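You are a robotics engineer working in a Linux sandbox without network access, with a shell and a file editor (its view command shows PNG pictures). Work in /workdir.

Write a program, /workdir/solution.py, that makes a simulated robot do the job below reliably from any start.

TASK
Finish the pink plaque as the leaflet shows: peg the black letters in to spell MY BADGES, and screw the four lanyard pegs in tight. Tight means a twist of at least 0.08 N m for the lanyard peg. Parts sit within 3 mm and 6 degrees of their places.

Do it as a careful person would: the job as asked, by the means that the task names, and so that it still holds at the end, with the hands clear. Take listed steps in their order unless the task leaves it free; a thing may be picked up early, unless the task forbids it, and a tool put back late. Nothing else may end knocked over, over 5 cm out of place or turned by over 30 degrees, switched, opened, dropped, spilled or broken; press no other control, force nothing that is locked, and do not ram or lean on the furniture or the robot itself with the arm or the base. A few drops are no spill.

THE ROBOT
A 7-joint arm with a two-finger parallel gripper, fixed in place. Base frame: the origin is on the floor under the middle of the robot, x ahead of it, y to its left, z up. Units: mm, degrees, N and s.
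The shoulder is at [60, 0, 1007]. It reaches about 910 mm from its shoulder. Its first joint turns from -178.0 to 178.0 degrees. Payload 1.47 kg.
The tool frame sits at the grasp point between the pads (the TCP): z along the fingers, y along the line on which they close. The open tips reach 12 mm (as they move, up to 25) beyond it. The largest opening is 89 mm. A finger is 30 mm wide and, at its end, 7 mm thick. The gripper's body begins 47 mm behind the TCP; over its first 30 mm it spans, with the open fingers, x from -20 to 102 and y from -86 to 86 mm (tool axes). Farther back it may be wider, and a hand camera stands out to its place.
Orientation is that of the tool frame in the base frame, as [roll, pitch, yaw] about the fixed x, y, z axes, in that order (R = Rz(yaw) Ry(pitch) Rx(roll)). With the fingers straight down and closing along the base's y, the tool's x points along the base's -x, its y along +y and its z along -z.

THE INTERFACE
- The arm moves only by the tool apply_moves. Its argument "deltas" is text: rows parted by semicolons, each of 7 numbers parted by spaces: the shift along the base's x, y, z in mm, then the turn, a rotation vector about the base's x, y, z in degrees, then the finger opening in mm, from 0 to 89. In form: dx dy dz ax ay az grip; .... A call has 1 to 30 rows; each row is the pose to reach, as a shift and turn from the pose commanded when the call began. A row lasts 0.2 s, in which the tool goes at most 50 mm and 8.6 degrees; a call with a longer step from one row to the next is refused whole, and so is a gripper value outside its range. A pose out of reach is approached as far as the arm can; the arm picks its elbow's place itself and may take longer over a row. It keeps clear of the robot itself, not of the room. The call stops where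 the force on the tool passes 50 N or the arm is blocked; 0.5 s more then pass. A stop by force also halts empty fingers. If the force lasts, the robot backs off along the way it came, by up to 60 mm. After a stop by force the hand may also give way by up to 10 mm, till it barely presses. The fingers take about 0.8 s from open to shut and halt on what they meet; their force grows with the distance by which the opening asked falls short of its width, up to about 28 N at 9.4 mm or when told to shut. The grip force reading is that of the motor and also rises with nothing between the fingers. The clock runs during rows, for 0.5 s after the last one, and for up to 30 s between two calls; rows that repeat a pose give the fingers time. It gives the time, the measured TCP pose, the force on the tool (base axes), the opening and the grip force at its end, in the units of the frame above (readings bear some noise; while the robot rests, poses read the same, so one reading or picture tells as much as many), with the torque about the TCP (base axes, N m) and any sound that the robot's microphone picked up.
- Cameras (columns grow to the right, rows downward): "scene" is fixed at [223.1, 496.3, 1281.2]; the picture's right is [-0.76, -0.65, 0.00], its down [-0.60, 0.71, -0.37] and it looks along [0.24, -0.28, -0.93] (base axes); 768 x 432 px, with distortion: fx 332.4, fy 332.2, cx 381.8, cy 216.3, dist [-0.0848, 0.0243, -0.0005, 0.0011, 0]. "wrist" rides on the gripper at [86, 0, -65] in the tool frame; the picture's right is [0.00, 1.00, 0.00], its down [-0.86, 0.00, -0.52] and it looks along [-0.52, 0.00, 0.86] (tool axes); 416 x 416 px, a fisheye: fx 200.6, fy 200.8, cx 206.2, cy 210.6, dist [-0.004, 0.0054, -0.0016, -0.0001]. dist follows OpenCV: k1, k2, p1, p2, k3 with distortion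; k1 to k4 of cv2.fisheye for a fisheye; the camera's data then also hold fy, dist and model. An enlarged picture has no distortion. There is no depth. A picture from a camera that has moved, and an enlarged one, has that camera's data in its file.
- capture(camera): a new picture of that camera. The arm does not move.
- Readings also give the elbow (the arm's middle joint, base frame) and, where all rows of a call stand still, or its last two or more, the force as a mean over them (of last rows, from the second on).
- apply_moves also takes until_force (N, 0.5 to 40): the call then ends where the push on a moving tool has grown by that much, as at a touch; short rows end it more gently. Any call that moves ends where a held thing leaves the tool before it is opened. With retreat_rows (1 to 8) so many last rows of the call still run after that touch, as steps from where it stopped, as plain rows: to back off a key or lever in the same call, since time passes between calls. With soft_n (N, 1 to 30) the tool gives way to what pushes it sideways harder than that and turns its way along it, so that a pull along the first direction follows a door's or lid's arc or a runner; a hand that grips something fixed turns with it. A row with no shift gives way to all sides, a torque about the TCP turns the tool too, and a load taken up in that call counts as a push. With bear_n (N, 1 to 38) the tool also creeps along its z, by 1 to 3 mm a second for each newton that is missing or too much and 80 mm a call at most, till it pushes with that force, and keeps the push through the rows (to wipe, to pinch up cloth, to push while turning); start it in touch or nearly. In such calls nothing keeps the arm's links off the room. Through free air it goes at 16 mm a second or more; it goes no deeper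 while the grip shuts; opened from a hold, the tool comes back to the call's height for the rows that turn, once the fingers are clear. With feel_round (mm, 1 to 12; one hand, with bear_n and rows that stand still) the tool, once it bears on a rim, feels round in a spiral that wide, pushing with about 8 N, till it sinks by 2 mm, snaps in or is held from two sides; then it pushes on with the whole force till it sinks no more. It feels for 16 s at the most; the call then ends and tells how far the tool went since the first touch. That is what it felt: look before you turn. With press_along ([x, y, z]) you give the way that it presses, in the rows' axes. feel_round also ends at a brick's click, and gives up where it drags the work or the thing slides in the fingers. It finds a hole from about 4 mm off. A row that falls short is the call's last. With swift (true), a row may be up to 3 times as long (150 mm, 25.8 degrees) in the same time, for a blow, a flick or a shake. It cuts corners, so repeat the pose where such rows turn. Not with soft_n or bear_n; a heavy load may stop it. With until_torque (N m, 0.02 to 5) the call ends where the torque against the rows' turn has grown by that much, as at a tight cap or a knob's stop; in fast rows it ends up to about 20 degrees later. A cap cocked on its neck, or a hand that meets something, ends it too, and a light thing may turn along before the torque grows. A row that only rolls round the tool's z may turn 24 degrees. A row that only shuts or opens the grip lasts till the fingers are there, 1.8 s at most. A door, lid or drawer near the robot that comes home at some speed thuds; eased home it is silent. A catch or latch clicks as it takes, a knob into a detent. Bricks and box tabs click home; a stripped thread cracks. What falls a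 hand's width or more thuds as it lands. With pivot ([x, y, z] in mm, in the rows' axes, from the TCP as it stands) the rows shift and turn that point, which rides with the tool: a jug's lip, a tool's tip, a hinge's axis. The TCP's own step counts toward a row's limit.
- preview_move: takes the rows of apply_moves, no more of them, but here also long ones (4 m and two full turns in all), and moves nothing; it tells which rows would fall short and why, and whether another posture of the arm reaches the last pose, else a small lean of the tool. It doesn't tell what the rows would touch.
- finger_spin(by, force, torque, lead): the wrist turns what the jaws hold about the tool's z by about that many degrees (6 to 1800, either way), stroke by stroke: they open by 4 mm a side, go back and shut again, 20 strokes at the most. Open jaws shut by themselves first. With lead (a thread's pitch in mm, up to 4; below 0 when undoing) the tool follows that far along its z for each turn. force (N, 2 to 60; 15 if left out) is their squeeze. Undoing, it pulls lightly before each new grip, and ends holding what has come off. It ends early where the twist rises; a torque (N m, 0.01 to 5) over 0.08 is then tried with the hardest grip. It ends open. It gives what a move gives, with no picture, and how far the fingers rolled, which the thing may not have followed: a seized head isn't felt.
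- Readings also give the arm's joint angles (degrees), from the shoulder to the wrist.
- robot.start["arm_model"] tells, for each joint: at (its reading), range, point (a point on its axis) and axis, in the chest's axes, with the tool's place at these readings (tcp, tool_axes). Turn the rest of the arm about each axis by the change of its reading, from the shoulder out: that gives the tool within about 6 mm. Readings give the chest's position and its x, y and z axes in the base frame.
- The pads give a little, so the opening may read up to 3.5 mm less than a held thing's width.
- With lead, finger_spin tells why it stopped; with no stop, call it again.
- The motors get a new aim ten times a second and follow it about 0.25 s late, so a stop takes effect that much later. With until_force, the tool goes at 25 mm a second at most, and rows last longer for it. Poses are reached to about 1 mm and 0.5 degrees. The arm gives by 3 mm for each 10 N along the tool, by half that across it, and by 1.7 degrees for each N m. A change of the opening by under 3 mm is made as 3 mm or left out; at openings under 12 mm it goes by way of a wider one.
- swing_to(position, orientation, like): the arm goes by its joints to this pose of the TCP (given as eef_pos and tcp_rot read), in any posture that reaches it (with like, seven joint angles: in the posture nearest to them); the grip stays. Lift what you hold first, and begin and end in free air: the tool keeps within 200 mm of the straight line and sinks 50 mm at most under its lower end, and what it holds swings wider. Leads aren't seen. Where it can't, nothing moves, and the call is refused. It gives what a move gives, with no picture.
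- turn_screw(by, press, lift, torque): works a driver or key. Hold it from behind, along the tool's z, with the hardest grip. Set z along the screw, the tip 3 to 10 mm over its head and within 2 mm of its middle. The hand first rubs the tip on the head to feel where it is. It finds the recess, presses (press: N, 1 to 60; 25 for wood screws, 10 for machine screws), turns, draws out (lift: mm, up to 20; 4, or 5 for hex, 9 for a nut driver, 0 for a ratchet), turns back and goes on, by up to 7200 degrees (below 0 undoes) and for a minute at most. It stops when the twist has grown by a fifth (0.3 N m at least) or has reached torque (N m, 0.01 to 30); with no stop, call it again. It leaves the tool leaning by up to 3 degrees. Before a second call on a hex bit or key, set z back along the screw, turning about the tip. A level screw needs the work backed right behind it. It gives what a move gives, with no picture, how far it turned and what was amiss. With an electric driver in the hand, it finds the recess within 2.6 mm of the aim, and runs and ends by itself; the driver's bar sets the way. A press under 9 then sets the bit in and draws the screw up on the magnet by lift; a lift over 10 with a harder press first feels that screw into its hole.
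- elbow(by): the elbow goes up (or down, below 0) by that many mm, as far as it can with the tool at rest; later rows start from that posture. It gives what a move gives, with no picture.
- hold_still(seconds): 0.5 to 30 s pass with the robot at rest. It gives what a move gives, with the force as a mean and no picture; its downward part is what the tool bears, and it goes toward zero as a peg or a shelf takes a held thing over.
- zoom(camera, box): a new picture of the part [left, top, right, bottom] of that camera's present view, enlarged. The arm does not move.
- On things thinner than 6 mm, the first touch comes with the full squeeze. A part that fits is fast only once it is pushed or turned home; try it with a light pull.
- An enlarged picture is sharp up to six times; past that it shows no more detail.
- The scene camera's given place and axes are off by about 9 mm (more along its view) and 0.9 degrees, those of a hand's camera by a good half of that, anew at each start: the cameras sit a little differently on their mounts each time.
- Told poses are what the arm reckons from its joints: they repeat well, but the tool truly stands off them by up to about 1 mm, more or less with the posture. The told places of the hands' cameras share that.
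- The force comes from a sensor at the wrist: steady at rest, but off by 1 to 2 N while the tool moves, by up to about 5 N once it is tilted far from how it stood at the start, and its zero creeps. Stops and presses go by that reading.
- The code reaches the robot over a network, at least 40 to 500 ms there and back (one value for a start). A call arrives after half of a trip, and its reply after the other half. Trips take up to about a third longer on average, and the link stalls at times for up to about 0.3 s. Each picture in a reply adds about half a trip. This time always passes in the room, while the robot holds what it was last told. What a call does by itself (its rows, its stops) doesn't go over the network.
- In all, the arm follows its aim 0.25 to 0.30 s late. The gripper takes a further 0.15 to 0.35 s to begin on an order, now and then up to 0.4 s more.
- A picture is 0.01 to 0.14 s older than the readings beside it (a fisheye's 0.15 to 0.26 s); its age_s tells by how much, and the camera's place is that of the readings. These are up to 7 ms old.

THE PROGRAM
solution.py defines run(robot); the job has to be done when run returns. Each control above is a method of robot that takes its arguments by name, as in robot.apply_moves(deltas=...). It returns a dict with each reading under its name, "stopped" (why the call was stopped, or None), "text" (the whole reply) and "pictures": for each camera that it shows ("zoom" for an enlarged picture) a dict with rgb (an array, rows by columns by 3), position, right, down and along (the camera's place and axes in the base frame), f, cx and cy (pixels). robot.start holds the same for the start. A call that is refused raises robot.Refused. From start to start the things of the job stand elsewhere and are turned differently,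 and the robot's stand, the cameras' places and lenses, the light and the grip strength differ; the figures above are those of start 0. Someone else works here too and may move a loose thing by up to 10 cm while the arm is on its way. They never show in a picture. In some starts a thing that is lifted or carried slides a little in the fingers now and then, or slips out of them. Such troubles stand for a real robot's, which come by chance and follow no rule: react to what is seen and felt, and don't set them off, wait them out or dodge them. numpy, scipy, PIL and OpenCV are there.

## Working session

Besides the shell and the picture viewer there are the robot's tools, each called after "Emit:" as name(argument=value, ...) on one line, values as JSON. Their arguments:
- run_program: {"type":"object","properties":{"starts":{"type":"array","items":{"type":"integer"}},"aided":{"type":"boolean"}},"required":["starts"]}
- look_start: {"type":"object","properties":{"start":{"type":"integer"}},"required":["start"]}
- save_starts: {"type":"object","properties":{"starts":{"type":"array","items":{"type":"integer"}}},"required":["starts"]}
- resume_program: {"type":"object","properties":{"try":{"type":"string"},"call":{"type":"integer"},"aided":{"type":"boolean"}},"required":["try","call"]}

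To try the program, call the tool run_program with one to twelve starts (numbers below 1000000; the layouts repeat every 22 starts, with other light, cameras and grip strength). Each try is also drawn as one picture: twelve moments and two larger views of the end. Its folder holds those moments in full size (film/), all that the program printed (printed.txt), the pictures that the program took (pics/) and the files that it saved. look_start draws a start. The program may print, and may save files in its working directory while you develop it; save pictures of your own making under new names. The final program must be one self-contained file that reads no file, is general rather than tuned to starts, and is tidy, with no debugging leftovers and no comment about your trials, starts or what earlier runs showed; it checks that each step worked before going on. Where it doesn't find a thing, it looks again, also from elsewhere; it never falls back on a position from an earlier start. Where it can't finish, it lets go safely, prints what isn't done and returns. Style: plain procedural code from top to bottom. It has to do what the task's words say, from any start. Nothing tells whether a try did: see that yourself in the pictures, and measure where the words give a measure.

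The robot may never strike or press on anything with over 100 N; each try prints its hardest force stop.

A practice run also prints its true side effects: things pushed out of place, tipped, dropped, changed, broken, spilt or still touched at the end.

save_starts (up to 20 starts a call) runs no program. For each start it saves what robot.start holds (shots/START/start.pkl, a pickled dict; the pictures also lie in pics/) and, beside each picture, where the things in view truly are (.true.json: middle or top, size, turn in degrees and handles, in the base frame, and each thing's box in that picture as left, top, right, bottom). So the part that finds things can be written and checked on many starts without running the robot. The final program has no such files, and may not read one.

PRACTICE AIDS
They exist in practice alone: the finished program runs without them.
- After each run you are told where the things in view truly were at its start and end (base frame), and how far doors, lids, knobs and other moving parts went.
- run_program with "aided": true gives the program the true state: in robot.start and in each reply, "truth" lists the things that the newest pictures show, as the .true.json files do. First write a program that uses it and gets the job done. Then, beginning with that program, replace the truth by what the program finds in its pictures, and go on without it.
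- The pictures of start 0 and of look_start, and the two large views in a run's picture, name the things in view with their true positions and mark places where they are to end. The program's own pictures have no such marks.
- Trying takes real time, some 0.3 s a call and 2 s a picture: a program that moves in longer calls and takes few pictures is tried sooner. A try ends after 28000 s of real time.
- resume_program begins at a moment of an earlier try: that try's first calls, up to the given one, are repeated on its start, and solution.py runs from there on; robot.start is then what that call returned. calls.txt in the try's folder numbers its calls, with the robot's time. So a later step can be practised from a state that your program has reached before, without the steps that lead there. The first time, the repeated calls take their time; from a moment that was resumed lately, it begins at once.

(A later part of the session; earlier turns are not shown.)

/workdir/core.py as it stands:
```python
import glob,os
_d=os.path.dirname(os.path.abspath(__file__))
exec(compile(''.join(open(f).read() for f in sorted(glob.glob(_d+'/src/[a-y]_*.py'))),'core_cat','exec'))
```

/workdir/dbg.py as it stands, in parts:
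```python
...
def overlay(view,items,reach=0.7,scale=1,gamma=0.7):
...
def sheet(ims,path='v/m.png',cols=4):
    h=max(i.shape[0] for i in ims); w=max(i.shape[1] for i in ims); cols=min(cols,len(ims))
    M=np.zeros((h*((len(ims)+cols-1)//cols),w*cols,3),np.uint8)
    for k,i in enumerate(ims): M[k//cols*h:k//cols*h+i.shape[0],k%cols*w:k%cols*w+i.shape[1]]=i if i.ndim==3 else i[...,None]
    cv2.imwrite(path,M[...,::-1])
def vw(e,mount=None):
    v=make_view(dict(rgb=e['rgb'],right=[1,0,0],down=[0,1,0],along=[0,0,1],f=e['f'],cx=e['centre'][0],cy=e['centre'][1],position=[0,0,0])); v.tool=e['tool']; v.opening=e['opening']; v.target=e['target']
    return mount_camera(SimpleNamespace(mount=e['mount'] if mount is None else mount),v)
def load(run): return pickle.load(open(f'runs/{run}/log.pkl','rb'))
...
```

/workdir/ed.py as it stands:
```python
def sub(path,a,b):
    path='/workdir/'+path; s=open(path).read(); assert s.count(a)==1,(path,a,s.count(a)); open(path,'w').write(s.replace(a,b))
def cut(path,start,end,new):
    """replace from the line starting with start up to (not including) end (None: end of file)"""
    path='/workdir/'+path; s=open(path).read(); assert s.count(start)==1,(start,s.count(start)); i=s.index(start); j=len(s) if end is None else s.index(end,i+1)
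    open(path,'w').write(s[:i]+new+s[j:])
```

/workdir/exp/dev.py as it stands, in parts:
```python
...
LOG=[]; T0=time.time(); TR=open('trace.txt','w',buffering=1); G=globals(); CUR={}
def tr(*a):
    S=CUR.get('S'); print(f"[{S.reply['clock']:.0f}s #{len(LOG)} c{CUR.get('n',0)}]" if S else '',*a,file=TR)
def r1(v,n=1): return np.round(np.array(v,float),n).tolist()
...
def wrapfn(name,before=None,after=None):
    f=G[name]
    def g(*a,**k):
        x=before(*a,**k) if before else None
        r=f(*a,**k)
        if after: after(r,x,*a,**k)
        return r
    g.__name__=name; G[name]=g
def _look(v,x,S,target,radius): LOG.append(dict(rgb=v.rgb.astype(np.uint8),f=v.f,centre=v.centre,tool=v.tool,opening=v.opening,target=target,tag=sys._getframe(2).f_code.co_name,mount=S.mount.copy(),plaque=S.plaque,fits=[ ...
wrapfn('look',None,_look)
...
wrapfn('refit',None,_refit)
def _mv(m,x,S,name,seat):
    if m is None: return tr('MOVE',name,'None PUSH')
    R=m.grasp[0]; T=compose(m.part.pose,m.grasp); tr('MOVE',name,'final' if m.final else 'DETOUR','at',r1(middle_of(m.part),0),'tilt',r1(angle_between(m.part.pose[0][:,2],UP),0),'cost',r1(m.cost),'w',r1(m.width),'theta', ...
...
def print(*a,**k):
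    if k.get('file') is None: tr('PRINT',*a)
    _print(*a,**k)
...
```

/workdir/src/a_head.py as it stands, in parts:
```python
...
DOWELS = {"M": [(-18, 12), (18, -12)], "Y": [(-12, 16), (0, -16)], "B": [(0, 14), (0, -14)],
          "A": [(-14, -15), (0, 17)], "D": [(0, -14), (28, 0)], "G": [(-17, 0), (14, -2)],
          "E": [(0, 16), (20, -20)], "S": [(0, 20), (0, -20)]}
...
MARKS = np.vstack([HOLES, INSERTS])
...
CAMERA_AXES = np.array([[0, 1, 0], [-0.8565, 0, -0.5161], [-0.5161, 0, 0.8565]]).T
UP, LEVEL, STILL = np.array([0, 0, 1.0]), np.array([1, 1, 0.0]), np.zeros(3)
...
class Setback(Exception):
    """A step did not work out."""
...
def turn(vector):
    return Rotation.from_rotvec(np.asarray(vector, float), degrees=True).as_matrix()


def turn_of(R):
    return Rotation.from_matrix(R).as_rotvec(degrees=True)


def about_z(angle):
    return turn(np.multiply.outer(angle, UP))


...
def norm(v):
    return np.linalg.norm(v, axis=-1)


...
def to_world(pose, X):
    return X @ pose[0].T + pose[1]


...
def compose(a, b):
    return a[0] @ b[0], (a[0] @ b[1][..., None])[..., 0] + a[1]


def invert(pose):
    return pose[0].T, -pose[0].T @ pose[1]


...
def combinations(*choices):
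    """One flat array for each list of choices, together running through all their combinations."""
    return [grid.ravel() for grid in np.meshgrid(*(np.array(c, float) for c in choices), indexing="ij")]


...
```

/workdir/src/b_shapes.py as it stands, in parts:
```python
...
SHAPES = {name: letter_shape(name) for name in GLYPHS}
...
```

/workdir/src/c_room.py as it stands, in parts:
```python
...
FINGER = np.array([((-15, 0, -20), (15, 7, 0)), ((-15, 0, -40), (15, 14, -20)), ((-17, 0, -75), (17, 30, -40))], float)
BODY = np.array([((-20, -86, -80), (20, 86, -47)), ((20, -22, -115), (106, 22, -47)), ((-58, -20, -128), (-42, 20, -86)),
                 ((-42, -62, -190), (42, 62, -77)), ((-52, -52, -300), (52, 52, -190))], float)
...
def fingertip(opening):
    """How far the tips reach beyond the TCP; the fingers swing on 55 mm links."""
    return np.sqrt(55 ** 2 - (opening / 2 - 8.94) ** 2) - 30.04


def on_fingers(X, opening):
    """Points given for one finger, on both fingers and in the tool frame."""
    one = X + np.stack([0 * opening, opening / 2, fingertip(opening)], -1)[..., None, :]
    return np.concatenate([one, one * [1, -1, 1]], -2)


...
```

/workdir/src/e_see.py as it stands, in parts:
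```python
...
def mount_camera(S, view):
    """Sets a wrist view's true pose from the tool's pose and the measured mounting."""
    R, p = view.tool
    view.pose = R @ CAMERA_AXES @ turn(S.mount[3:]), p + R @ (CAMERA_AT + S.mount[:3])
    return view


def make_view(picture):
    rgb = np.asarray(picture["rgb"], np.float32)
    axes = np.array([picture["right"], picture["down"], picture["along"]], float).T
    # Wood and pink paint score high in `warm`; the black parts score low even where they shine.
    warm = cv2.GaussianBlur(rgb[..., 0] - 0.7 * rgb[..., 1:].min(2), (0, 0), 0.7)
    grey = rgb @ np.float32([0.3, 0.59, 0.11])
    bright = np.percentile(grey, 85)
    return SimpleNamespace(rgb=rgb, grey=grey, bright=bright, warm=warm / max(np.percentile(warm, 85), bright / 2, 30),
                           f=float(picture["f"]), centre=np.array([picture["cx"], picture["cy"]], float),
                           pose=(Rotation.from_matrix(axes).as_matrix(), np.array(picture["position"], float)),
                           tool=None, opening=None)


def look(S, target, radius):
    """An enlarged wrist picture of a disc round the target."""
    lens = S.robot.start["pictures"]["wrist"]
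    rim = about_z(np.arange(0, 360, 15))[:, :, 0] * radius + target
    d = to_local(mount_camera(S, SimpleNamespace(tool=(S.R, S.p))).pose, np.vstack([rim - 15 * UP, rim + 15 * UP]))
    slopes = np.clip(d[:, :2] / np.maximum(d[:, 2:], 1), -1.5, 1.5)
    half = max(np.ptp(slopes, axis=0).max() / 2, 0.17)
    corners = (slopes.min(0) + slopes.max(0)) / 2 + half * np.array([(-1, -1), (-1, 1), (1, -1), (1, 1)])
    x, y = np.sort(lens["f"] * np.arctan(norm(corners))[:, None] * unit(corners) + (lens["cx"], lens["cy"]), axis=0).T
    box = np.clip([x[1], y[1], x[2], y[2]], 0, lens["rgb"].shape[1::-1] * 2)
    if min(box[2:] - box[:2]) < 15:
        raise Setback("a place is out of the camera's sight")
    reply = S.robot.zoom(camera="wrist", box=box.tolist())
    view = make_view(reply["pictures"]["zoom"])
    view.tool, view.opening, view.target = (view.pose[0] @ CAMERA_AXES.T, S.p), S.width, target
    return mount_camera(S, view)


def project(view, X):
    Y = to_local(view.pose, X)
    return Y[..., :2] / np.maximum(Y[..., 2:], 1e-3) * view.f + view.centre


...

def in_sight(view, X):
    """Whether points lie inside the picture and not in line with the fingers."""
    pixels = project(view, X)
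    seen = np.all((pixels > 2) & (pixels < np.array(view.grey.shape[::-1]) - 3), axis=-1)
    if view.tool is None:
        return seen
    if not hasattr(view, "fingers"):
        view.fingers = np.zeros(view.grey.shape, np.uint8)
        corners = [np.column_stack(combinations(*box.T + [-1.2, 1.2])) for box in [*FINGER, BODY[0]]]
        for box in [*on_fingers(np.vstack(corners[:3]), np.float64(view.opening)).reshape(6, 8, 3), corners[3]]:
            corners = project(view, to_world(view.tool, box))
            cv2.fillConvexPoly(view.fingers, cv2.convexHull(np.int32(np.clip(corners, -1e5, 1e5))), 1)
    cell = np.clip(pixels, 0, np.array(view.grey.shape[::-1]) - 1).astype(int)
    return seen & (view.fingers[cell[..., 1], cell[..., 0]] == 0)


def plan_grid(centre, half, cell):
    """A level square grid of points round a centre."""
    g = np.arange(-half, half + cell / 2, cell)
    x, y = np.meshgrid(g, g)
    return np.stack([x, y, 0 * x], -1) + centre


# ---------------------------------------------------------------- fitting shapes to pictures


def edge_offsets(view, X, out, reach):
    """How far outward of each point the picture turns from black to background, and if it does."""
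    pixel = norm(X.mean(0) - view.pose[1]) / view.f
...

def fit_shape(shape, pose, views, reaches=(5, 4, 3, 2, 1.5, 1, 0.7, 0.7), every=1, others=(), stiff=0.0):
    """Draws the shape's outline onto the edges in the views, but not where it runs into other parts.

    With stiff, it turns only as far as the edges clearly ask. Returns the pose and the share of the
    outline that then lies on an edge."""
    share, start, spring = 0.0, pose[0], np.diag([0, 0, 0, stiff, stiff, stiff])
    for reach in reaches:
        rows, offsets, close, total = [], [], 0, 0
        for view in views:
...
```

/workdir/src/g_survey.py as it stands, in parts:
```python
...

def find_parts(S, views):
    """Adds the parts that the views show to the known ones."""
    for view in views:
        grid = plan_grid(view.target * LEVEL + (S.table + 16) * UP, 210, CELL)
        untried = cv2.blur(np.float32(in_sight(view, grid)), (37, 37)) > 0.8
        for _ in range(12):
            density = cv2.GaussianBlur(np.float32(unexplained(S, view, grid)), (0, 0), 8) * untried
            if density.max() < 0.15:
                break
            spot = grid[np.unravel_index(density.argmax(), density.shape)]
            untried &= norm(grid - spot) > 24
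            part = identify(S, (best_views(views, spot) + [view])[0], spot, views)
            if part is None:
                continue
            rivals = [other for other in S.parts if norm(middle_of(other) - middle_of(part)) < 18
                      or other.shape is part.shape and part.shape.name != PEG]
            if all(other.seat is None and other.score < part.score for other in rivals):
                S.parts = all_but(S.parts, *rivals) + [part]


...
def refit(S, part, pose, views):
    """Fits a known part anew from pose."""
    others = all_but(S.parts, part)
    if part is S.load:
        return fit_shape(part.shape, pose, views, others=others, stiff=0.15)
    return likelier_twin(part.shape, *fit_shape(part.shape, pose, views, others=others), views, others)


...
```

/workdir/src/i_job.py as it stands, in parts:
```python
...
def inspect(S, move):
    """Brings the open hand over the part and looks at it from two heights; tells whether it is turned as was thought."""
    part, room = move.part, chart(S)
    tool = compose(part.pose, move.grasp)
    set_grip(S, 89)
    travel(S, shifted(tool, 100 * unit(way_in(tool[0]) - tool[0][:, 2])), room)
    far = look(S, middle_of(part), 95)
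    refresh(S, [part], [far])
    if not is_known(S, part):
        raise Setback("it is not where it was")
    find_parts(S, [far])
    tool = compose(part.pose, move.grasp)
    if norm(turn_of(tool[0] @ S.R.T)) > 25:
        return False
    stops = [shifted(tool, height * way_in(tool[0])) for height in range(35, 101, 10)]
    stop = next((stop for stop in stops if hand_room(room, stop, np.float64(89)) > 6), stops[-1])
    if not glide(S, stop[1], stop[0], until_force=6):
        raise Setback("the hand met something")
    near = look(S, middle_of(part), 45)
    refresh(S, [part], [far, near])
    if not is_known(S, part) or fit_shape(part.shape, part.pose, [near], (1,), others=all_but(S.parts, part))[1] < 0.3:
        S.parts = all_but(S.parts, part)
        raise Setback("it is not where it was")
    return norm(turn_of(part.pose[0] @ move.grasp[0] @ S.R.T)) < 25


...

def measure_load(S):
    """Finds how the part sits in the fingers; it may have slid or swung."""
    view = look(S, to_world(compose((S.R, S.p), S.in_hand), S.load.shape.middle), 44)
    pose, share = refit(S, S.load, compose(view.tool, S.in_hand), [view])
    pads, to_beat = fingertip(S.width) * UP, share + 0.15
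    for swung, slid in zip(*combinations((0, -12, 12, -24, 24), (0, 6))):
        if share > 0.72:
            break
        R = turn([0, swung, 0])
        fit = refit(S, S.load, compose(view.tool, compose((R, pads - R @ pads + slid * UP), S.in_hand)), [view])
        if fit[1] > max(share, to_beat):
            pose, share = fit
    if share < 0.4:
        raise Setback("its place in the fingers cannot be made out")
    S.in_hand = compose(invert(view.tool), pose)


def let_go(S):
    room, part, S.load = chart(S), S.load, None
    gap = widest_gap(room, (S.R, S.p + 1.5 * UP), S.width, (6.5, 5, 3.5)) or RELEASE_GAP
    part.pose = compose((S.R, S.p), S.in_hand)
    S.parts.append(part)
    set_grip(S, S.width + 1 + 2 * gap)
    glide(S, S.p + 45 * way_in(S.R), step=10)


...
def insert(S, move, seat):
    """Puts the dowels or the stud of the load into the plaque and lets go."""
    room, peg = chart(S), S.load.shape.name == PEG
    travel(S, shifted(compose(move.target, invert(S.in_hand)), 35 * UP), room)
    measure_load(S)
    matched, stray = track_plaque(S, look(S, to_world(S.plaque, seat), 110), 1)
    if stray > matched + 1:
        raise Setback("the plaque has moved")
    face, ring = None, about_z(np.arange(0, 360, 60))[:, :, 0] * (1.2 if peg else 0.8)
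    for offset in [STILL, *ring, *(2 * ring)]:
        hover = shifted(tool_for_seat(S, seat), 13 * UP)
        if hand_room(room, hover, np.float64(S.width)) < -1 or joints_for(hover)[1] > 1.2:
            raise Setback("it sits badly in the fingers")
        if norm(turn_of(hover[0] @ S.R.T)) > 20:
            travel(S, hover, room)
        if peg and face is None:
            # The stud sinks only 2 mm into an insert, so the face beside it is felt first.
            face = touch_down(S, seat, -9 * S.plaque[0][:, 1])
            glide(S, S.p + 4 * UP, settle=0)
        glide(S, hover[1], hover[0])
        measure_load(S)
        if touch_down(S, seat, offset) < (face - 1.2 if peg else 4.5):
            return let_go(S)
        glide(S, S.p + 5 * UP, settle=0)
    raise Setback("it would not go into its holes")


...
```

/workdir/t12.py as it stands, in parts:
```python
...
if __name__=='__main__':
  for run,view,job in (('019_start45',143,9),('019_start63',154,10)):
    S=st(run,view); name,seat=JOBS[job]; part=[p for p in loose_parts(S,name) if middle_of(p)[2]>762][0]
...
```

View /workdir/v/m.png

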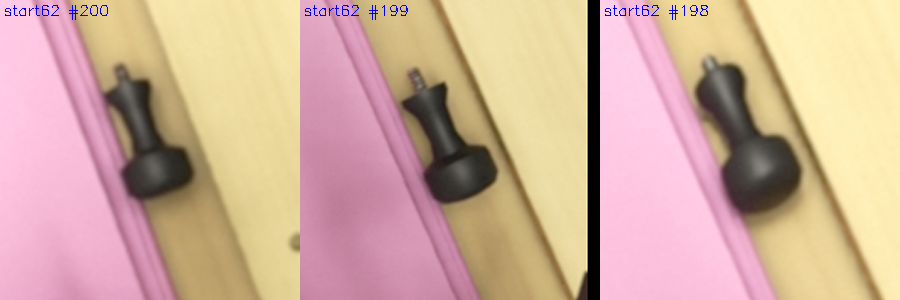

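```bash
cd /workdir && export OMP_NUM_THREADS=1 OPENBLAS_NUM_THREADS=1; grep -c "not where" runs/017_*/trace.txt | tr '\n' ' '; cat > t13.py <<'E'
from dbg import *
import sys
ims=[]
for a in sys.argv[1:]:
    run,n=a.split(':'); LOG,_=load('019_start'+run if '_' not in run else run); e=LOG[int(n)-1]; v=vw(e); name,pose,share=e['fits'][0]
    s=fit_shape(SHAPES[name],pose,[v],(1,))[1]
    im=cv2.resize(overlay(v,[(SHAPES[name],pose)],1,2),(300,300),interpolation=cv2.INTER_AREA); cv2.putText(im,f'{a} {s:.2f} br{v.bright:.0f}',(3,15),0,0.5,(0,0,255),1); ims.append(im)
sheet(ims,cols=5)
E
python3 t13.py 62:42 62:110 62:121 62:139 62:146 62:161 44:171 46:125 48:80 48:152 56:92 56:246
```

```text
runs/017_start11/trace.txt:0 runs/017_start12/trace.txt:0 runs/017_start14/trace.txt:0 runs/017_start15/trace.txt:1 runs/017_start16/trace.txt:0 runs/017_start17/trace.txt:0 runs/017_start18/trace.txt:0 runs/017_start19/trace.txt:1 runs/017_start2/trace.txt:0 runs/017_start20/trace.txt:0 runs/017_start7/trace.txt:0 runs/017_start9/trace.txt:0 
```

View /workdir/v/m.png

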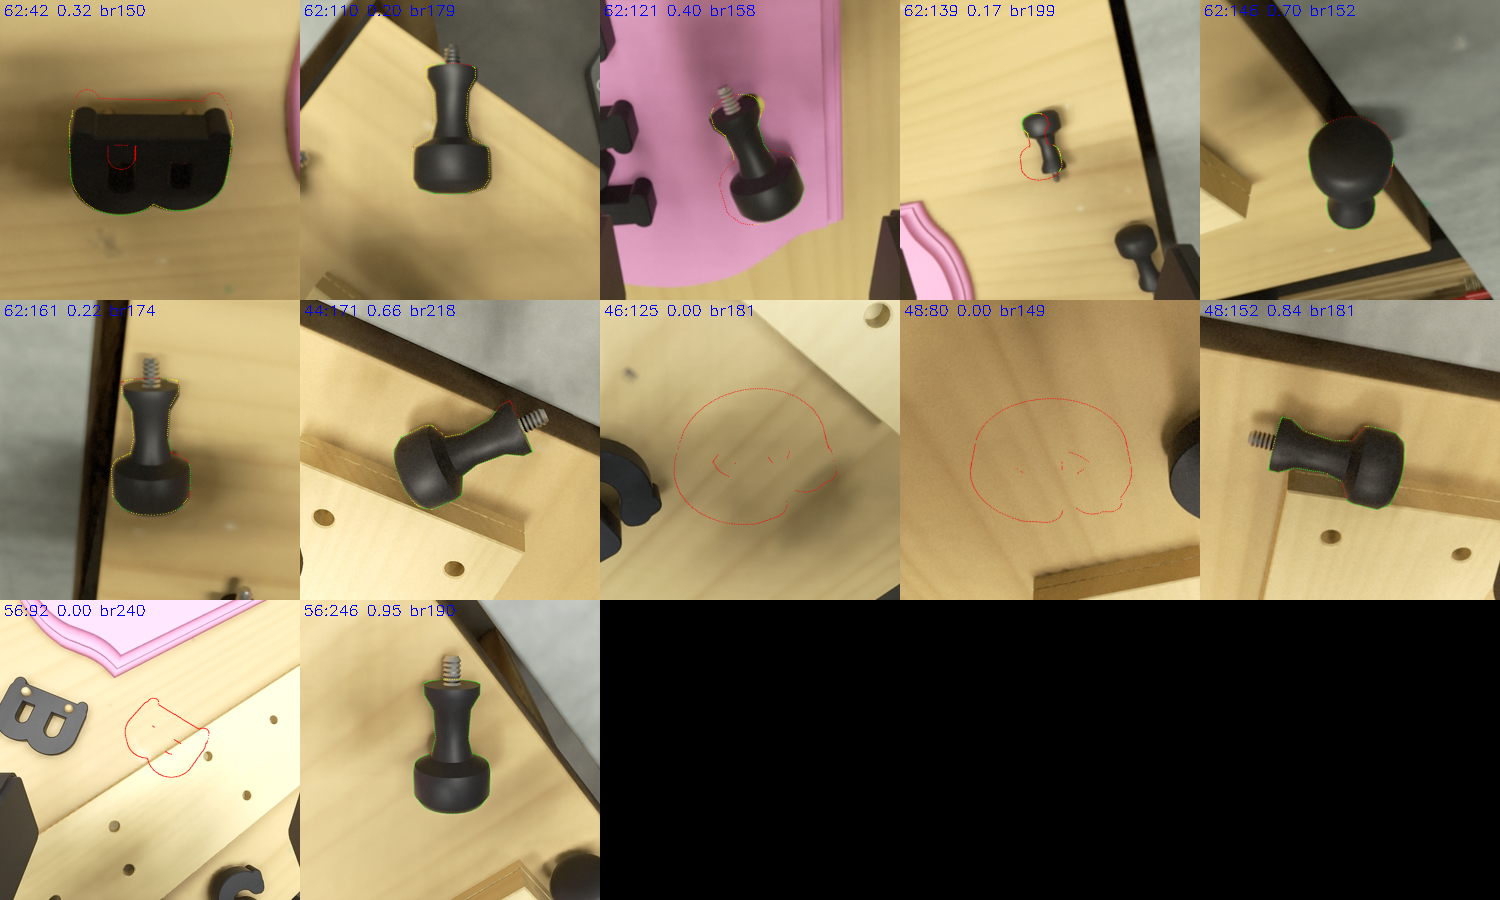

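```bash
cd /workdir && python3 - <<'E'
import glob,re,numpy as np
D=[]
for f in sorted(glob.glob('runs/01[3-9]_*/trace.txt')):
    face=None; L=open(f).read().splitlines()
    for i,l in enumerate(L):
        if 'MOVE' in l: face=None
        m=re.search(r'touch \[([-\d.]+), ([-\d.]+),.*-> ([-\d.]+)',l)
        if m:
            o=np.hypot(float(m[1]),float(m[2])); h=float(m[3])
            if o>8: face=h
            elif face is not None:
                nxt=next((x for x in L[i+1:] if 'touch' in x or 'OK peg' in x or 'Setback' in x),'')
                D.append((round(face-h,2),'ok' if 'OK peg' in nxt else 'retry' if 'touch' in nxt else nxt[-22:],f[5:16],face))
d=np.array([x[0] for x in D if x[1]=='ok']); print(len(d),np.percentile(d,[0,2,5,10,25,50,75,95,100]))
print(sorted(x for x in D if x[1]!='ok' or x[0]<1.6))
E
grep -B12 -A3 "would not go" runs/019_start46/trace.txt | cut -c1-110 | head -24; grep -B22 "would not go" runs/019_start46/trace.txt | head -3| cut -c1-110;  grep "MOVE\|PRINT" runs/019_start46/trace.txt | grep -B5 "would not" | cut -c1-160
```

```text
183 [1.21   1.6672 2.23   2.42   2.63   2.81   2.99   3.208  4.66  ]
[(-11.14, 'retry', '018_start25', -1.96), (-8.03, 'retry', '018_start25', -1.96), (-7.95, 'retry', '018_start25', -1.96), (-7.3, 'retry', '018_start25', -1.96), (-6.69, 'retry', '018_start25', -1.96), (-6.65, 'retry', '018_start25', -1.96), (-5.44, 'retry', '018_start25', -1.96), (-5.35, 'not go into its holes.', '018_start25', -1.96), (-4.98, 'retry', '018_start25', -1.96), (-4.69, 'retry', '018_start25', -1.96), (-3.51, 'retry', '018_start25', -1.96), (-2.71, 'retry', '018_start25', -1.96), (-2.55, 'retry', '018_start25', -1.96), (-2.36, 'retry', '014_start7/', 8.64), (-2.24, 'retry', '018_start30', 9.11), (-2.02, 'retry', '014_start7/',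 8.64), (-1.96, 'retry', '014_start7/', 8.64), (-1.85, 'retry', '014_start7/', 8.64), (-1.53, 'not go into its holes.', '014_start7/', 8.64), (-1.52, 'retry', '014_start7/', 8.64), (-1.29, 'retry', '018_start32', -3.05), (-1.25, 'retry', '014_start7/', 8.64), (-1.15, 'retry', '014_start7/', 8.64), (-1.14, 'retry', '014_start7/', 8.64), (-1.09, 'retry', '014_start7/', 9.24), (-1.02, 'retry', '014_start7/', 8.64), (-0.96, 'retry', '018_start32', -3.05), (-0.95, 'retry', '018_start28', -3.33), (-0.83, 'retry', '014_start7/', 9.16), (-0.81, 'retry', '018_start32', -3.05), (-0.8, 'retry', '014_start7/', 9.16), (-0.78, 'retry', '018_start32', -3.05), (-0.77, 'retry', '018_start32', -3.05), (-0.76, 'retry', '014_start7/', 9.24), (-0.75, ' badly in the fingers.', '018_start28', -3.33), (-0.73, 'retry', '014_start7/', 9.16), (-0.72, 'retry', '014_start7/', 8.64), (-0.71, 'retry', '014_start7/', 9.16), (-0.7, 'retry', '018_start32', -3.05), (-0.68, 'retry', '018_start32', -3.05), (-0.64, 'retry', '014_start7/', 9.24), (-0.64, 'retry', '014_start7/', 9.73), (-0.6, 'retry', '018_start32', -3.05), (-0.58, 'retry', '014_start7/', 9.73), (-0.55, 'retry', '014_start7/', 9.73), (-0.5, 'retry', '014_start7/', 9.73), (-0.49, 'retry', '014_start7/', 8.64), (-0.49, 'retry', '014_start7/', 9.16), (-0.49, 'retry', '014_start7/', 9.73), (-0.49, 'retry', '014_start7/', 9.73), (-0.46, 'retry', '014_start7/', 9.73), (-0.46, 'retry', '018_start30', 9.11), (-0.46, 'retry', '018_start32', -3.05), (-0.43, 'retry', '014_start7/', 9.16), (-0.43, 'retry', '014_start7/', 9.24), (-0.42, 'retry', '014_start7/', 9.73), (-0.42, 'retry', '014_start7/', 9.73), (-0.42, 'retry', '018_start30', 9.11), (-0.41, 'retry', '014_start7/', 9.73), (-0.39, 'retry', '014_start7/', 9.73), (-0.38, 'retry', '014_start7/', 9.16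), (-0.37, 'retry', '014_start7/', 9.24), (-0.33, 'retry', '018_start30', 9.11), (-0.27, 'retry', '014_start7/', 10.75), (-0.26, 'retry', '014_start7/', 9.16), (-0.26, 'retry', '014_start7/', 10.75), (-0.26, 'retry', '014_start7/', 10.75), (-0.25, 'not go into its holes.', '014_start7/', 10.75), (-0.23, 'retry', '014_start4/', 8.8), (-0.2, 'retry', '014_start7/', 9.24), (-0.18, 'retry', '014_start4/', 8.8), (-0.14, 'not go into its holes.', '014_start7/', 9.24), (-0.11, 'retry', '014_start4/', 8.8), (-0.11, 'retry', '018_start32', -3.05), (-0.11, 'retry', '018_start32', -3.05), (-0.1, 'retry', '014_start4/', 8.8), (-0.06, 'retry', '014_start4/', 8.8), (-0.06, 'retry', '014_start7/', 9.73), (-0.03, 'not go into its holes.', '014_start7/', 9.73), (-0.02, 'retry', '014_start7/', 9.16), (0.0, 'retry', '014_start4/', 8.8), (0.01, 'retry', '014_start4/', 8.8), (0.02, 'retry', '014_start4/', 8.8), (0.03, 'retry', '014_start2/', 9.21), (0.03, 'retry', '014_start4/', 8.8), (0.05, 'not go into its holes.', '014_start7/', 9.16), (0.08, 'retry', '014_start7/', 9.24), (0.08, 'retry', '014_start7/', 9.24), (0.08, 'retry', '014_start7/', 10.75), (0.09, 'retry', '014_start7/', 9.24), (0.09, 'retry', '014_start7/', 10.51), (0.1, 'retry', '014_start4/', 8.8), (0.1, 'retry', '014_start7/', 9.24), (0.11, ' badly in the fingers.', '014_start9/', 9.23), (0.12, 'retry', '014_start7/', 10.75), (0.12, 'retry', '014_start7/', 10.75), (0.13, 'retry', '014_start7/', 9.24), (0.15, 'retry', '014_start7/', 9.16), (0.17, 'retry', '018_start32', -3.05), (0.21, 'retry', '014_start7/', 9.16), (0.22, 'retry', '014_start7/', 10.51), (0.23, 'retry', '014_start7/', 10.51), (0.24, 'retry', '014_start7/', 10.75), (0.27, 'not go into its holes.', '018_start32', -3.05), (0.28, 'retry', '014_start7/', 10.75), (0.29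, 'retry', '014_start7/', 10.75), (0.3, 'retry', '014_start7/', 8.64), (0.34, 'retry', '014_start7/', 10.51), (0.34, 'retry', '019_start51', 9.01), (0.35, 'retry', '014_start7/', 9.16), (0.37, 'retry', '014_start7/', 10.51), (0.39, 'retry', '014_start7/', 9.24), (0.42, 'retry', '014_start7/', 10.51), (0.43, 'retry', '014_start7/', 10.75), (0.5, 'retry', '014_start7/', 10.51), (0.54, 'retry', '014_start7/', 10.51), (0.55, 'retry', '014_start7/', 10.51), (0.56, 'retry', '014_start7/', 10.51), (0.57, 'not go into its holes.', '014_start7/', 10.51), (0.59, 'retry', '014_start11', 8.97), (0.61, 'retry', '014_start4/', 8.8), (0.72, 'retry', '014_start7/', 10.75), (0.93, 'retry', '014_start7/', 10.51), (1.1, 'retry', '014_start7/', 10.75), (1.12, 'retry', '014_start7/', 10.51), (1.21, 'ok', '018_start32', 8.98), (1.24, 'ok', '014_start10', 9.82), (1.28, 'ok', '019_start54', 9.22), (1.33, 'ot stay in its insert.', '019_start62', 9.36), (1.52, 'ok', '014_start13', 8.95), (1.61, 'ot stay in its insert.', '018_start28', 8.93), (2.93, 'it did not screw down.', '014_start2/', 8.97)]
[700s #95 c375]    fit D 0.75 d [-0.0, 0.0, -0.0] ang 0.3
[707s #95 c381]   touch [1.6, 0.0, 0.0] -> 7.76 F [-1.1, -0.3, 1.1]
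[710s #96 c383]    fit D 0.74 d [-0.0, -0.0, 0.0] ang 0.5
[717s #96 c389]   touch [0.8, 1.4, 0.0] -> 7.12 F [-0.7, -0.1, 0.8]
[720s #97 c391]    fit D 0.76 d [-0.0, -0.0, 0.0] ang 0.4
[727s #97 c397]   touch [-0.8, 1.4, 0.0] -> 7.45 F [-0.8, 0.1, 0.9]
[729s #98 c399]    fit D 0.75 d [-0.0, 0.0, -0.0] ang 0.1
[737s #98 c405]   touch [-1.6, 0.0, 0.0] -> 7.05 F [-0.3, 0.0, 0.3]
[739s #99 c407]    fit D 0.75 d [-0.5, -0.2, -0.4] ang 1.5
[747s #99 c413]   touch [-0.8, -1.4, 0.0] -> 7.23 F [-0.4, -0.1, 1.0]
[749s #100 c415]    fit D 0.73 d [-0.0, -0.0, 0.0] ang 0.4
[757s #100 c421]   touch [0.8, -1.4, 0.0] -> 7.27 F [-0.4, -0.2, 0.6]
[758s #100 c422] PRINT Setback in seat_part: it would not go into its holes.
[762s #100 c426] PRINT INJECT drop D [290.0, 405.0, 808.0] tilt 36.0
[766s #100 c428] PRINT Setback in put_back: it slipped out of the fingers.
[833s #114 c474]    fit D 0.55 d [-0.2, 0.2, 0.3] ang 178.5
[651s #90 c335]    fit D 0.74 d [-0.1, -0.0, -0.0] ang 0.7
[658s #90 c341]   touch [0.4, 0.7, 0.0] -> 7.78 F [-0.7, -0.3, 0.6]
[660s #91 c343]    fit D 0.76 d [-0.0, -0.1, 0.0] ang 0.6
[451s #69 c239] MOVE D DETOUR at [466.0, 241.0, 758.0] tilt 155.0 cost 12.0 w 51.6 theta -90.0 pitch -116.0 roll 0.0 q [45.0, 17.0, 0.0, 139.0, -97.0, 40.0, 124
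[522s #76 c274] MOVE D final at [183.0, 433.0, 768.0] tilt 13.0 cost -0.6 w 51.6 theta 90.0 pitch -8.0 roll 0.0 q [69.0, 12.0, 0.0, 136.0, 35.0, 32.0, 32.0]
[547s #78 c286] PRINT INJECT drop D [284.0, 406.0, 801.0] tilt 8.0
[552s #78 c288] PRINT Setback in seat_part: it slipped out of the fingers.
[578s #83 c304] MOVE D final at [291.0, 407.0, 762.0] tilt 35.0 cost -0.0 w 55.0 theta 125.0 pitch 8.0 roll 0.0 q [57.0, 36.0, 0.0, 97.0, 5.0, 74.0, 31.0]
[758s #100 c422] PRINT Setback in seat_part: it would not go into its holes.
```

```bash
cd /workdir && export OMP_NUM_THREADS=1 OPENBLAS_NUM_THREADS=1; sed -n '/^\[578s/,/^\[651s/p' runs/019_start46/trace.txt | cut -c1-110; python3 t13.py 46:84 46:85 46:86 46:88 46:92 46:100
```

```text
[578s #83 c304]    plaque [0.51, 0.55, -0.02] -0.19  6 0 doubt 3
[578s #83 c304] MOVE D final at [291.0, 407.0, 762.0] tilt 35.0 cost -0.0 w 55.0 theta 125.0 pitch 8.0 roll 0.
[586s #84 c308]    fit D 0.73 d [-0.6, -0.0, 0.3] ang 0.5
[586s #84 c308]    fit E 0.68 d [4.4, -2.1, 1.0] ang 1.6
[586s #84 c308]    fit E 0.68 d [4.4, -2.1, 1.0] ang 1.6
[616s #85 c309]    fit D 0.8 d [-0.2, -0.4, -0.2] ang 0.9
[625s #85 c314]   picked True w 54.8 of 55.0
[629s #86 c318]    fit D 0.92 d [0.4, 0.0, 0.8] ang 1.5
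[629s #87 c318]    plaque [0.13, 0.05, -0.01] 0.01  4 0 doubt 1
[631s #88 c319]    fit D 0.82 d [-1.3, -1.1, -0.4] ang 5.4
[638s #88 c325]   touch [0.0, 0.0, 0.0] -> 7.99 F [-0.6, 0.0, 0.2]
[641s #89 c327]    fit D 0.73 d [-0.8, -0.3, -1.0] ang 2.1
[649s #89 c333]   touch [0.8, 0.0, 0.0] -> 7.82 F [-0.3, -0.4, 0.5]
[651s #90 c335]    fit D 0.74 d [-0.1, -0.0, -0.0] ang 0.7
```

View /workdir/v/m.png

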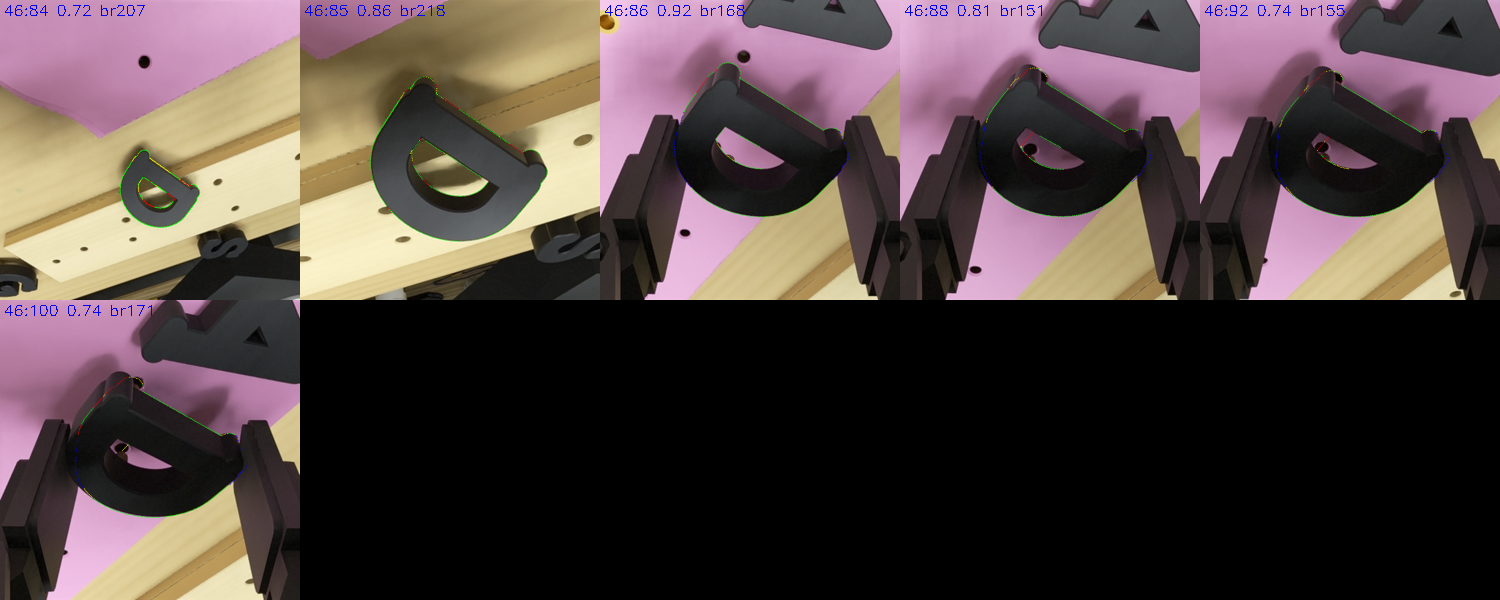

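```bash
cd /workdir && export OMP_NUM_THREADS=1 OPENBLAS_NUM_THREADS=1; cat > p.py <<'E'
from ed import *
sub('src/e_see.py','''                           tool=None, opening=None)
''','''                           blind=np.zeros(grey.shape, np.uint8))


def blind_to_fingers(view, opening):
    corners = [np.column_stack(combinations(*box.T + [-1.2, 1.2])) for box in [*FINGER, BODY[0]]]
    for box in [*on_fingers(np.vstack(corners[:3]), np.float64(opening)).reshape(6, 8, 3), corners[3]]:
        pixels = project(view, to_world(view.tool, box))
        cv2.fillConvexPoly(view.blind, cv2.convexHull(np.int32(np.clip(pixels, -1e5, 1e5))), 1)


def blind_to_marks(S, view):
    """The plaque's dark holes would pass for a piece of a part that is held over them."""
    for X in to_world(S.plaque, MARKS):
        pixels = project(view, X + 4 * about_z(np.arange(0, 360, 30))[:, :, 0])
        cv2.fillConvexPoly(view.blind, np.int32(np.clip(pixels, -9, 9999)), 1)
''')
sub('src/e_see.py','''    view.tool, view.opening, view.target = (view.pose[0] @ CAMERA_AXES.T, S.p), S.width, target
    return mount_camera(S, view)
''','''    view.tool, view.target = (view.pose[0] @ CAMERA_AXES.T, S.p), target
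    blind_to_fingers(mount_camera(S, view), S.width)
    return view
''')
cut('src/e_see.py','def in_sight(','def plan_grid(','''def in_sight(view, X):
    """Whether points lie inside the picture and not where it is blind."""
    pixels, size = project(view, X), np.array(view.grey.shape[::-1])
    cell = np.clip(pixels, 0, size - 1).astype(int)
    return np.all((pixels > 2) & (pixels < size - 3), axis=-1) & (view.blind[cell[..., 1], cell[..., 0]] == 0)


''')
sub('src/i_job.py','''S.load.shape.middle), 44)
''','''S.load.shape.middle), 44)
    blind_to_marks(S, view)
''')
sub('dbg.py',"    return mount_camera(SimpleNamespace(mount=e['mount'] if mount is None else mount),v)","    blind_to_fingers(mount_camera(SimpleNamespace(mount=e['mount'] if mount is None else mount),v),e['opening']); return v")
sub('exp/dev.py','opening=v.opening','opening=S.width')
sub('src/g_survey.py','''def find_parts(S, views):
    """Adds the parts that the views show to the known ones."""''','''def find_parts(S, views, keep=None):
    """Adds the parts that the views show to the known ones; they take the place of less likely ones, but not of keep."""''')
sub('src/g_survey.py','if all(other.seat is None and other.score < part.score for other in rivals)','if all(other.seat is None and other is not keep and other.score < part.score for other in rivals)')
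sub('src/i_job.py','find_parts(S, [far])','find_parts(S, [far], keep=part)')
sub('src/i_job.py','for offset in [STILL, *ring, *(2 * ring)]:','for tries, offset in enumerate([STILL, *ring, *(2 * ring)]):')
sub('src/i_job.py','(face - 1.2 if peg else 4.5)','(face - (1.8 if tries < 7 else 1.3) if peg else 4.5)')
sub('src/i_job.py','# The stud sinks only 2 mm','# The stud sinks under 3 mm')
E
python3 p.py; cat > t14.py <<'E'
"""in-hand fits with and without blinding"""
from dbg import *
import sys
from multiprocessing import Pool
def one(run):
    LOG,_=load(run); out=[]; prev=None
    for i,e in enumerate(LOG):
        if e['tag']!='measure_load' or not e['fits']: continue
        name=e['fits'][0][0]; sh=SHAPES[name]; v=vw(e); a,sa=fit_shape(sh,e['from'],[v],stiff=0.15)
        blind_to_marks(SimpleNamespace(plaque=e['plaque']),v); b,sb=fit_shape(sh,e['from'],[v],stiff=0.15)
        P=np.array([(x,y,-8) for x,y in DOWELS.get(name,[(0,0)])],float); d=lambda p,q: norm((to_world(p,P)-to_world(q,P))[:,:2]).max()
        second=LOG[i-2]['tag']=='measure_load' and LOG[i-1]['tag']=='insert'
        out.append((run[4:],i+1,name[0],second,d(a,e['from']),d(b,e['from']),sa,sb))
    return out
if __name__=='__main__':
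    with Pool(2) as P: R=sum(P.map(one,sys.argv[1:]),[])
    for peg in (False,True):
        A=np.array([r[4:] for r in R if r[3] and (r[2]=='l')==peg]); print(len(A),np.percentile(A,[5,50,90,98,100],axis=0).round(2).T.tolist())
    print([(r[0],r[1],r[2],*np.round(r[4:],2).tolist()) for r in R if r[3] and max(r[4:6])>1.0])
E
python3 t14.py 019_start{44,45,46,48,51,54,56,58,62,63} 017_start{2,7,9,11,12,14,15,16,17,18,19,20}
```

```text
165 [[0.02, 0.07, 0.21, 1.07, 3.12], [0.02, 0.07, 0.21, 1.07, 3.12], [0.58, 0.91, 1.0, 1.0, 1.0], [0.57, 0.93, 1.0, 1.0, 1.0]]
86 [[0.03, 0.1, 0.5, 2.23, 6.28], [0.02, 0.1, 0.5, 2.23, 6.27], [0.64, 0.83, 0.98, 1.0, 1.0], [0.64, 0.83, 0.99, 1.0, 1.0]]
[('start44', 36, 'Y', 1.42, 1.42, 0.98, 0.98), ('start58', 113, 'l', 1.99, 1.99, 0.83, 0.83), ('start11', 64, 'D', 3.12, 3.12, 0.63, 0.66), ('start11', 83, 'E', 1.11, 1.11, 0.83, 0.82), ('start12', 126, 'l', 6.28, 6.27, 0.7, 0.7), ('start14', 44, 'B', 2.73, 2.74, 0.89, 0.89), ('start14', 107, 'l', 2.79, 2.8, 0.85, 0.85)]
```

```bash
cd /workdir && export OMP_NUM_THREADS=1 OPENBLAS_NUM_THREADS=1; cat > t15.py <<'E'
from dbg import *
LOG,_=load('019_start46'); sh=SHAPES['D']; e=LOG[85]; H=compose(invert(e['tool']),e['fits'][0][1]); ims=[]; H0=H
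for n in (86,88,89,90,92):
    e=LOG[n-1]; v=vw(e); blind_to_marks(SimpleNamespace(plaque=e['plaque']),v); start=compose(v.tool,H)
    p,s=fit_shape(sh,start,[v],stiff=0.15); H=compose(invert(v.tool),p); print(n,round(s,2),np.round(H[1]-H0[1],1),np.round(turn_of(H[0]@H0[0].T),1), fit_shape(sh,compose(v.tool,H0),[v],(0.7,))[1])
    if n in(86,88,92):
      for q in (compose(v.tool,H0),p): ims.append(cv2.resize(overlay(v,[(sh,q)],1,2),(480,480),interpolation=cv2.INTER_AREA))
sheet(ims[1:],cols=3)
E
python3 t15.py
```

```text
86 0.93 [ 0. -0. -0.] [0. 0. 0.] 0.9313725490196079
88 0.86 [-1.3  1.1  0.5] [4.2 2.2 2.4] 0.8541666666666666
89 0.75 [-1.7  1.3  0.9] [4.6 4.4 2.6] 0.30584192439862545
90 0.78 [-1.9  1.3  1.1] [4.6 4.7 2.6] 0.27147766323024053
92 0.77 [-1.9  1.4  1.1] [4.7 5.7 2.7] 0.21453287197231835
```

View /workdir/v/m.png

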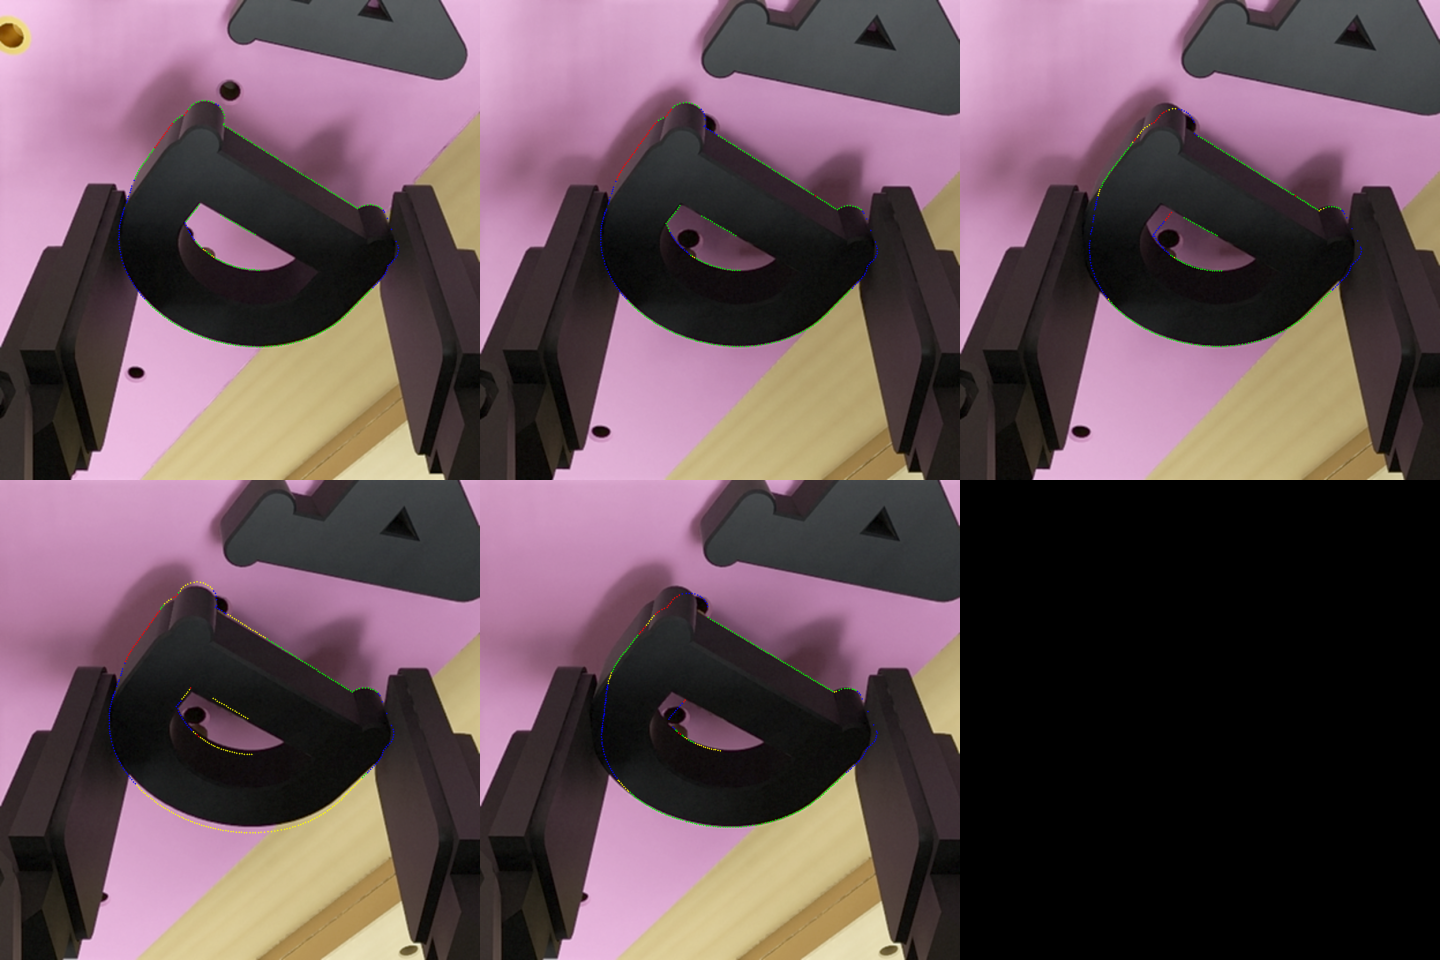

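```bash
cd /workdir && export OMP_NUM_THREADS=1 OPENBLAS_NUM_THREADS=1; cat > p.py <<'E'
from ed import *
cut('src/e_see.py','def blind_to_marks(','def look(','')
sub('src/e_see.py','def fit_shape(shape, pose, views, reaches=(5, 4, 3, 2, 1.5, 1, 0.7, 0.7),','def fit_shape(shape, pose, views, reaches=REACHES,')
sub('src/e_see.py','''# ---------------------------------------------------------------- fitting shapes to pictures

''','''# ---------------------------------------------------------------- fitting shapes to pictures

REACHES = (5, 4, 3, 2, 1.5, 1, 0.7, 0.7)  # how far from the outline edges are sought, round by round

''')
cut('src/i_job.py','def measure_load(','def let_go(','''def measure_load(S):
    """Finds how the part sits in the fingers; it may have slid or swung."""
    view = look(S, to_world(compose((S.R, S.p), S.in_hand), S.load.shape.middle), 44)

    def fit(in_hand, reaches=REACHES):
        return fit_shape(S.load.shape, compose(view.tool, in_hand), [view], reaches, others=S.parts, stiff=0.15)

    # A shining wall shows a second edge, so the narrow search is trusted more than the wide one.
    narrow, wide = fit(S.in_hand, REACHES[4:]), fit(S.in_hand)
    pose, share = wide if wide[1] > narrow[1] + 0.05 else narrow
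    pads, to_beat = fingertip(S.width) * UP, share + 0.15
    for swung, slid in zip(*combinations((0, -12, 12, -24, 24), (0, 6))):
        if share > 0.72:
            break
        R = turn([0, swung, 0])
        other = fit(compose((R, pads - R @ pads + slid * UP), S.in_hand))
        if other[1] > max(share, to_beat):
            pose, share = other
    if share < 0.4:
        raise Setback("its place in the fingers cannot be made out")
    S.in_hand = compose(invert(view.tool), pose)


''')
sub('src/g_survey.py','''    if part is S.load:
        return fit_shape(part.shape, pose, views, others=others, stiff=0.15)
''','')
sub('exp/dev.py','def _mv(','''def _ml(r,x,S):
    e=LOG[-1]; a,b=compose(e['tool'],x),compose(e['tool'],S.in_hand); sh=S.load.shape; v=make_view(dict(rgb=e['rgb'],right=[1,0,0],down=[0,1,0],along=[0,0,1],f=e['f'],cx=e['centre'][0],cy=e['centre'][1],position=[0,0,0])); v.tool=e['tool']; blind_to_fingers(mount_camera(S,v),S.width)
    s=fit_shape(sh,b,[v],(0.7,),others=S.parts)[1]; e['fits'].append((sh.name,b,s)); e['from']=a
    tr('   held',sh.name[0],round(s,2),'d',r1(to_world(b,sh.middle)-to_world(a,sh.middle)),'ang',r1(norm(turn_of(b[0]@a[0].T))))
wrapfn('measure_load',lambda S:S.in_hand,_ml)
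def _mv(''')
E
python3 p.py; cat > t14.py <<'E'
"""in-hand fits, wide and narrow"""
from dbg import *
import sys
from multiprocessing import Pool
def one(run):
    LOG,_=load(run); out=[]; prev=None
    for i,e in enumerate(LOG):
        if e['tag']!='measure_load' or not e['fits']: continue
        name=e['fits'][0][0]; sh=SHAPES[name]; v=vw(e); a,sa=fit_shape(sh,e['from'],[v],stiff=0.15); b,sb=fit_shape(sh,e['from'],[v],REACHES[4:],stiff=0.15)
        P=np.array([(x,y,-8) for x,y in DOWELS.get(name,[(0,0)])],float); d=lambda p,q: norm((to_world(p,P)-to_world(q,P))[:,:2]).max()
        out.append((run[4:],i+1,name[0],d(a,b),norm(turn_of(a[0]@b[0].T)),sa,sb))
    return out
if __name__=='__main__':
    with Pool(2) as P: R=sum(P.map(one,sys.argv[1:]),[])
    print(len(R),'wide chosen',sum(r[5]>r[6]+0.05 for r in R))
    print([(r[0],r[1],r[2],*np.round(r[3:],2).tolist()) for r in R if r[3]>0.4 and r[5]<=r[6]+0.05])
E
python3 t14.py 019_start{44,45,46,48,51,54,56,58,62,63} 017_start{2,7,9,11,12,14,15,16,17,18,19,20}
```

```text
574 wide chosen 4
[('start44', 34, 'Y', 1.3, 2.53, 0.86, 0.91), ('start46', 57, 'A', 0.87, 6.58, 0.54, 0.62), ('start46', 88, 'D', 0.94, 5.27, 0.82, 0.82), ('start51', 35, 'Y', 0.4, 1.02, 0.93, 0.94), ('start54', 74, 'G', 1.95, 5.21, 0.51, 0.61), ('start9', 50, 'A', 2.74, 3.52, 0.53, 0.64), ('start11', 64, 'D', 3.1, 3.81, 0.63, 0.7), ('start11', 65, 'D', 3.21, 8.33, 0.39, 0.53), ('start11', 83, 'E', 1.1, 4.93, 0.83, 0.78), ('start14', 54, 'A', 2.99, 3.0, 0.58, 0.66), ('start15', 57, 'A', 2.8, 2.19, 0.57, 0.65), ('start15', 73, 'G', 0.63, 6.91, 0.53, 0.61), ('start15', 89, 'S', 0.61, 1.46, 0.57, 0.63), ('start18', 54, 'A', 4.66, 2.29, 0.52, 0.64)]
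```

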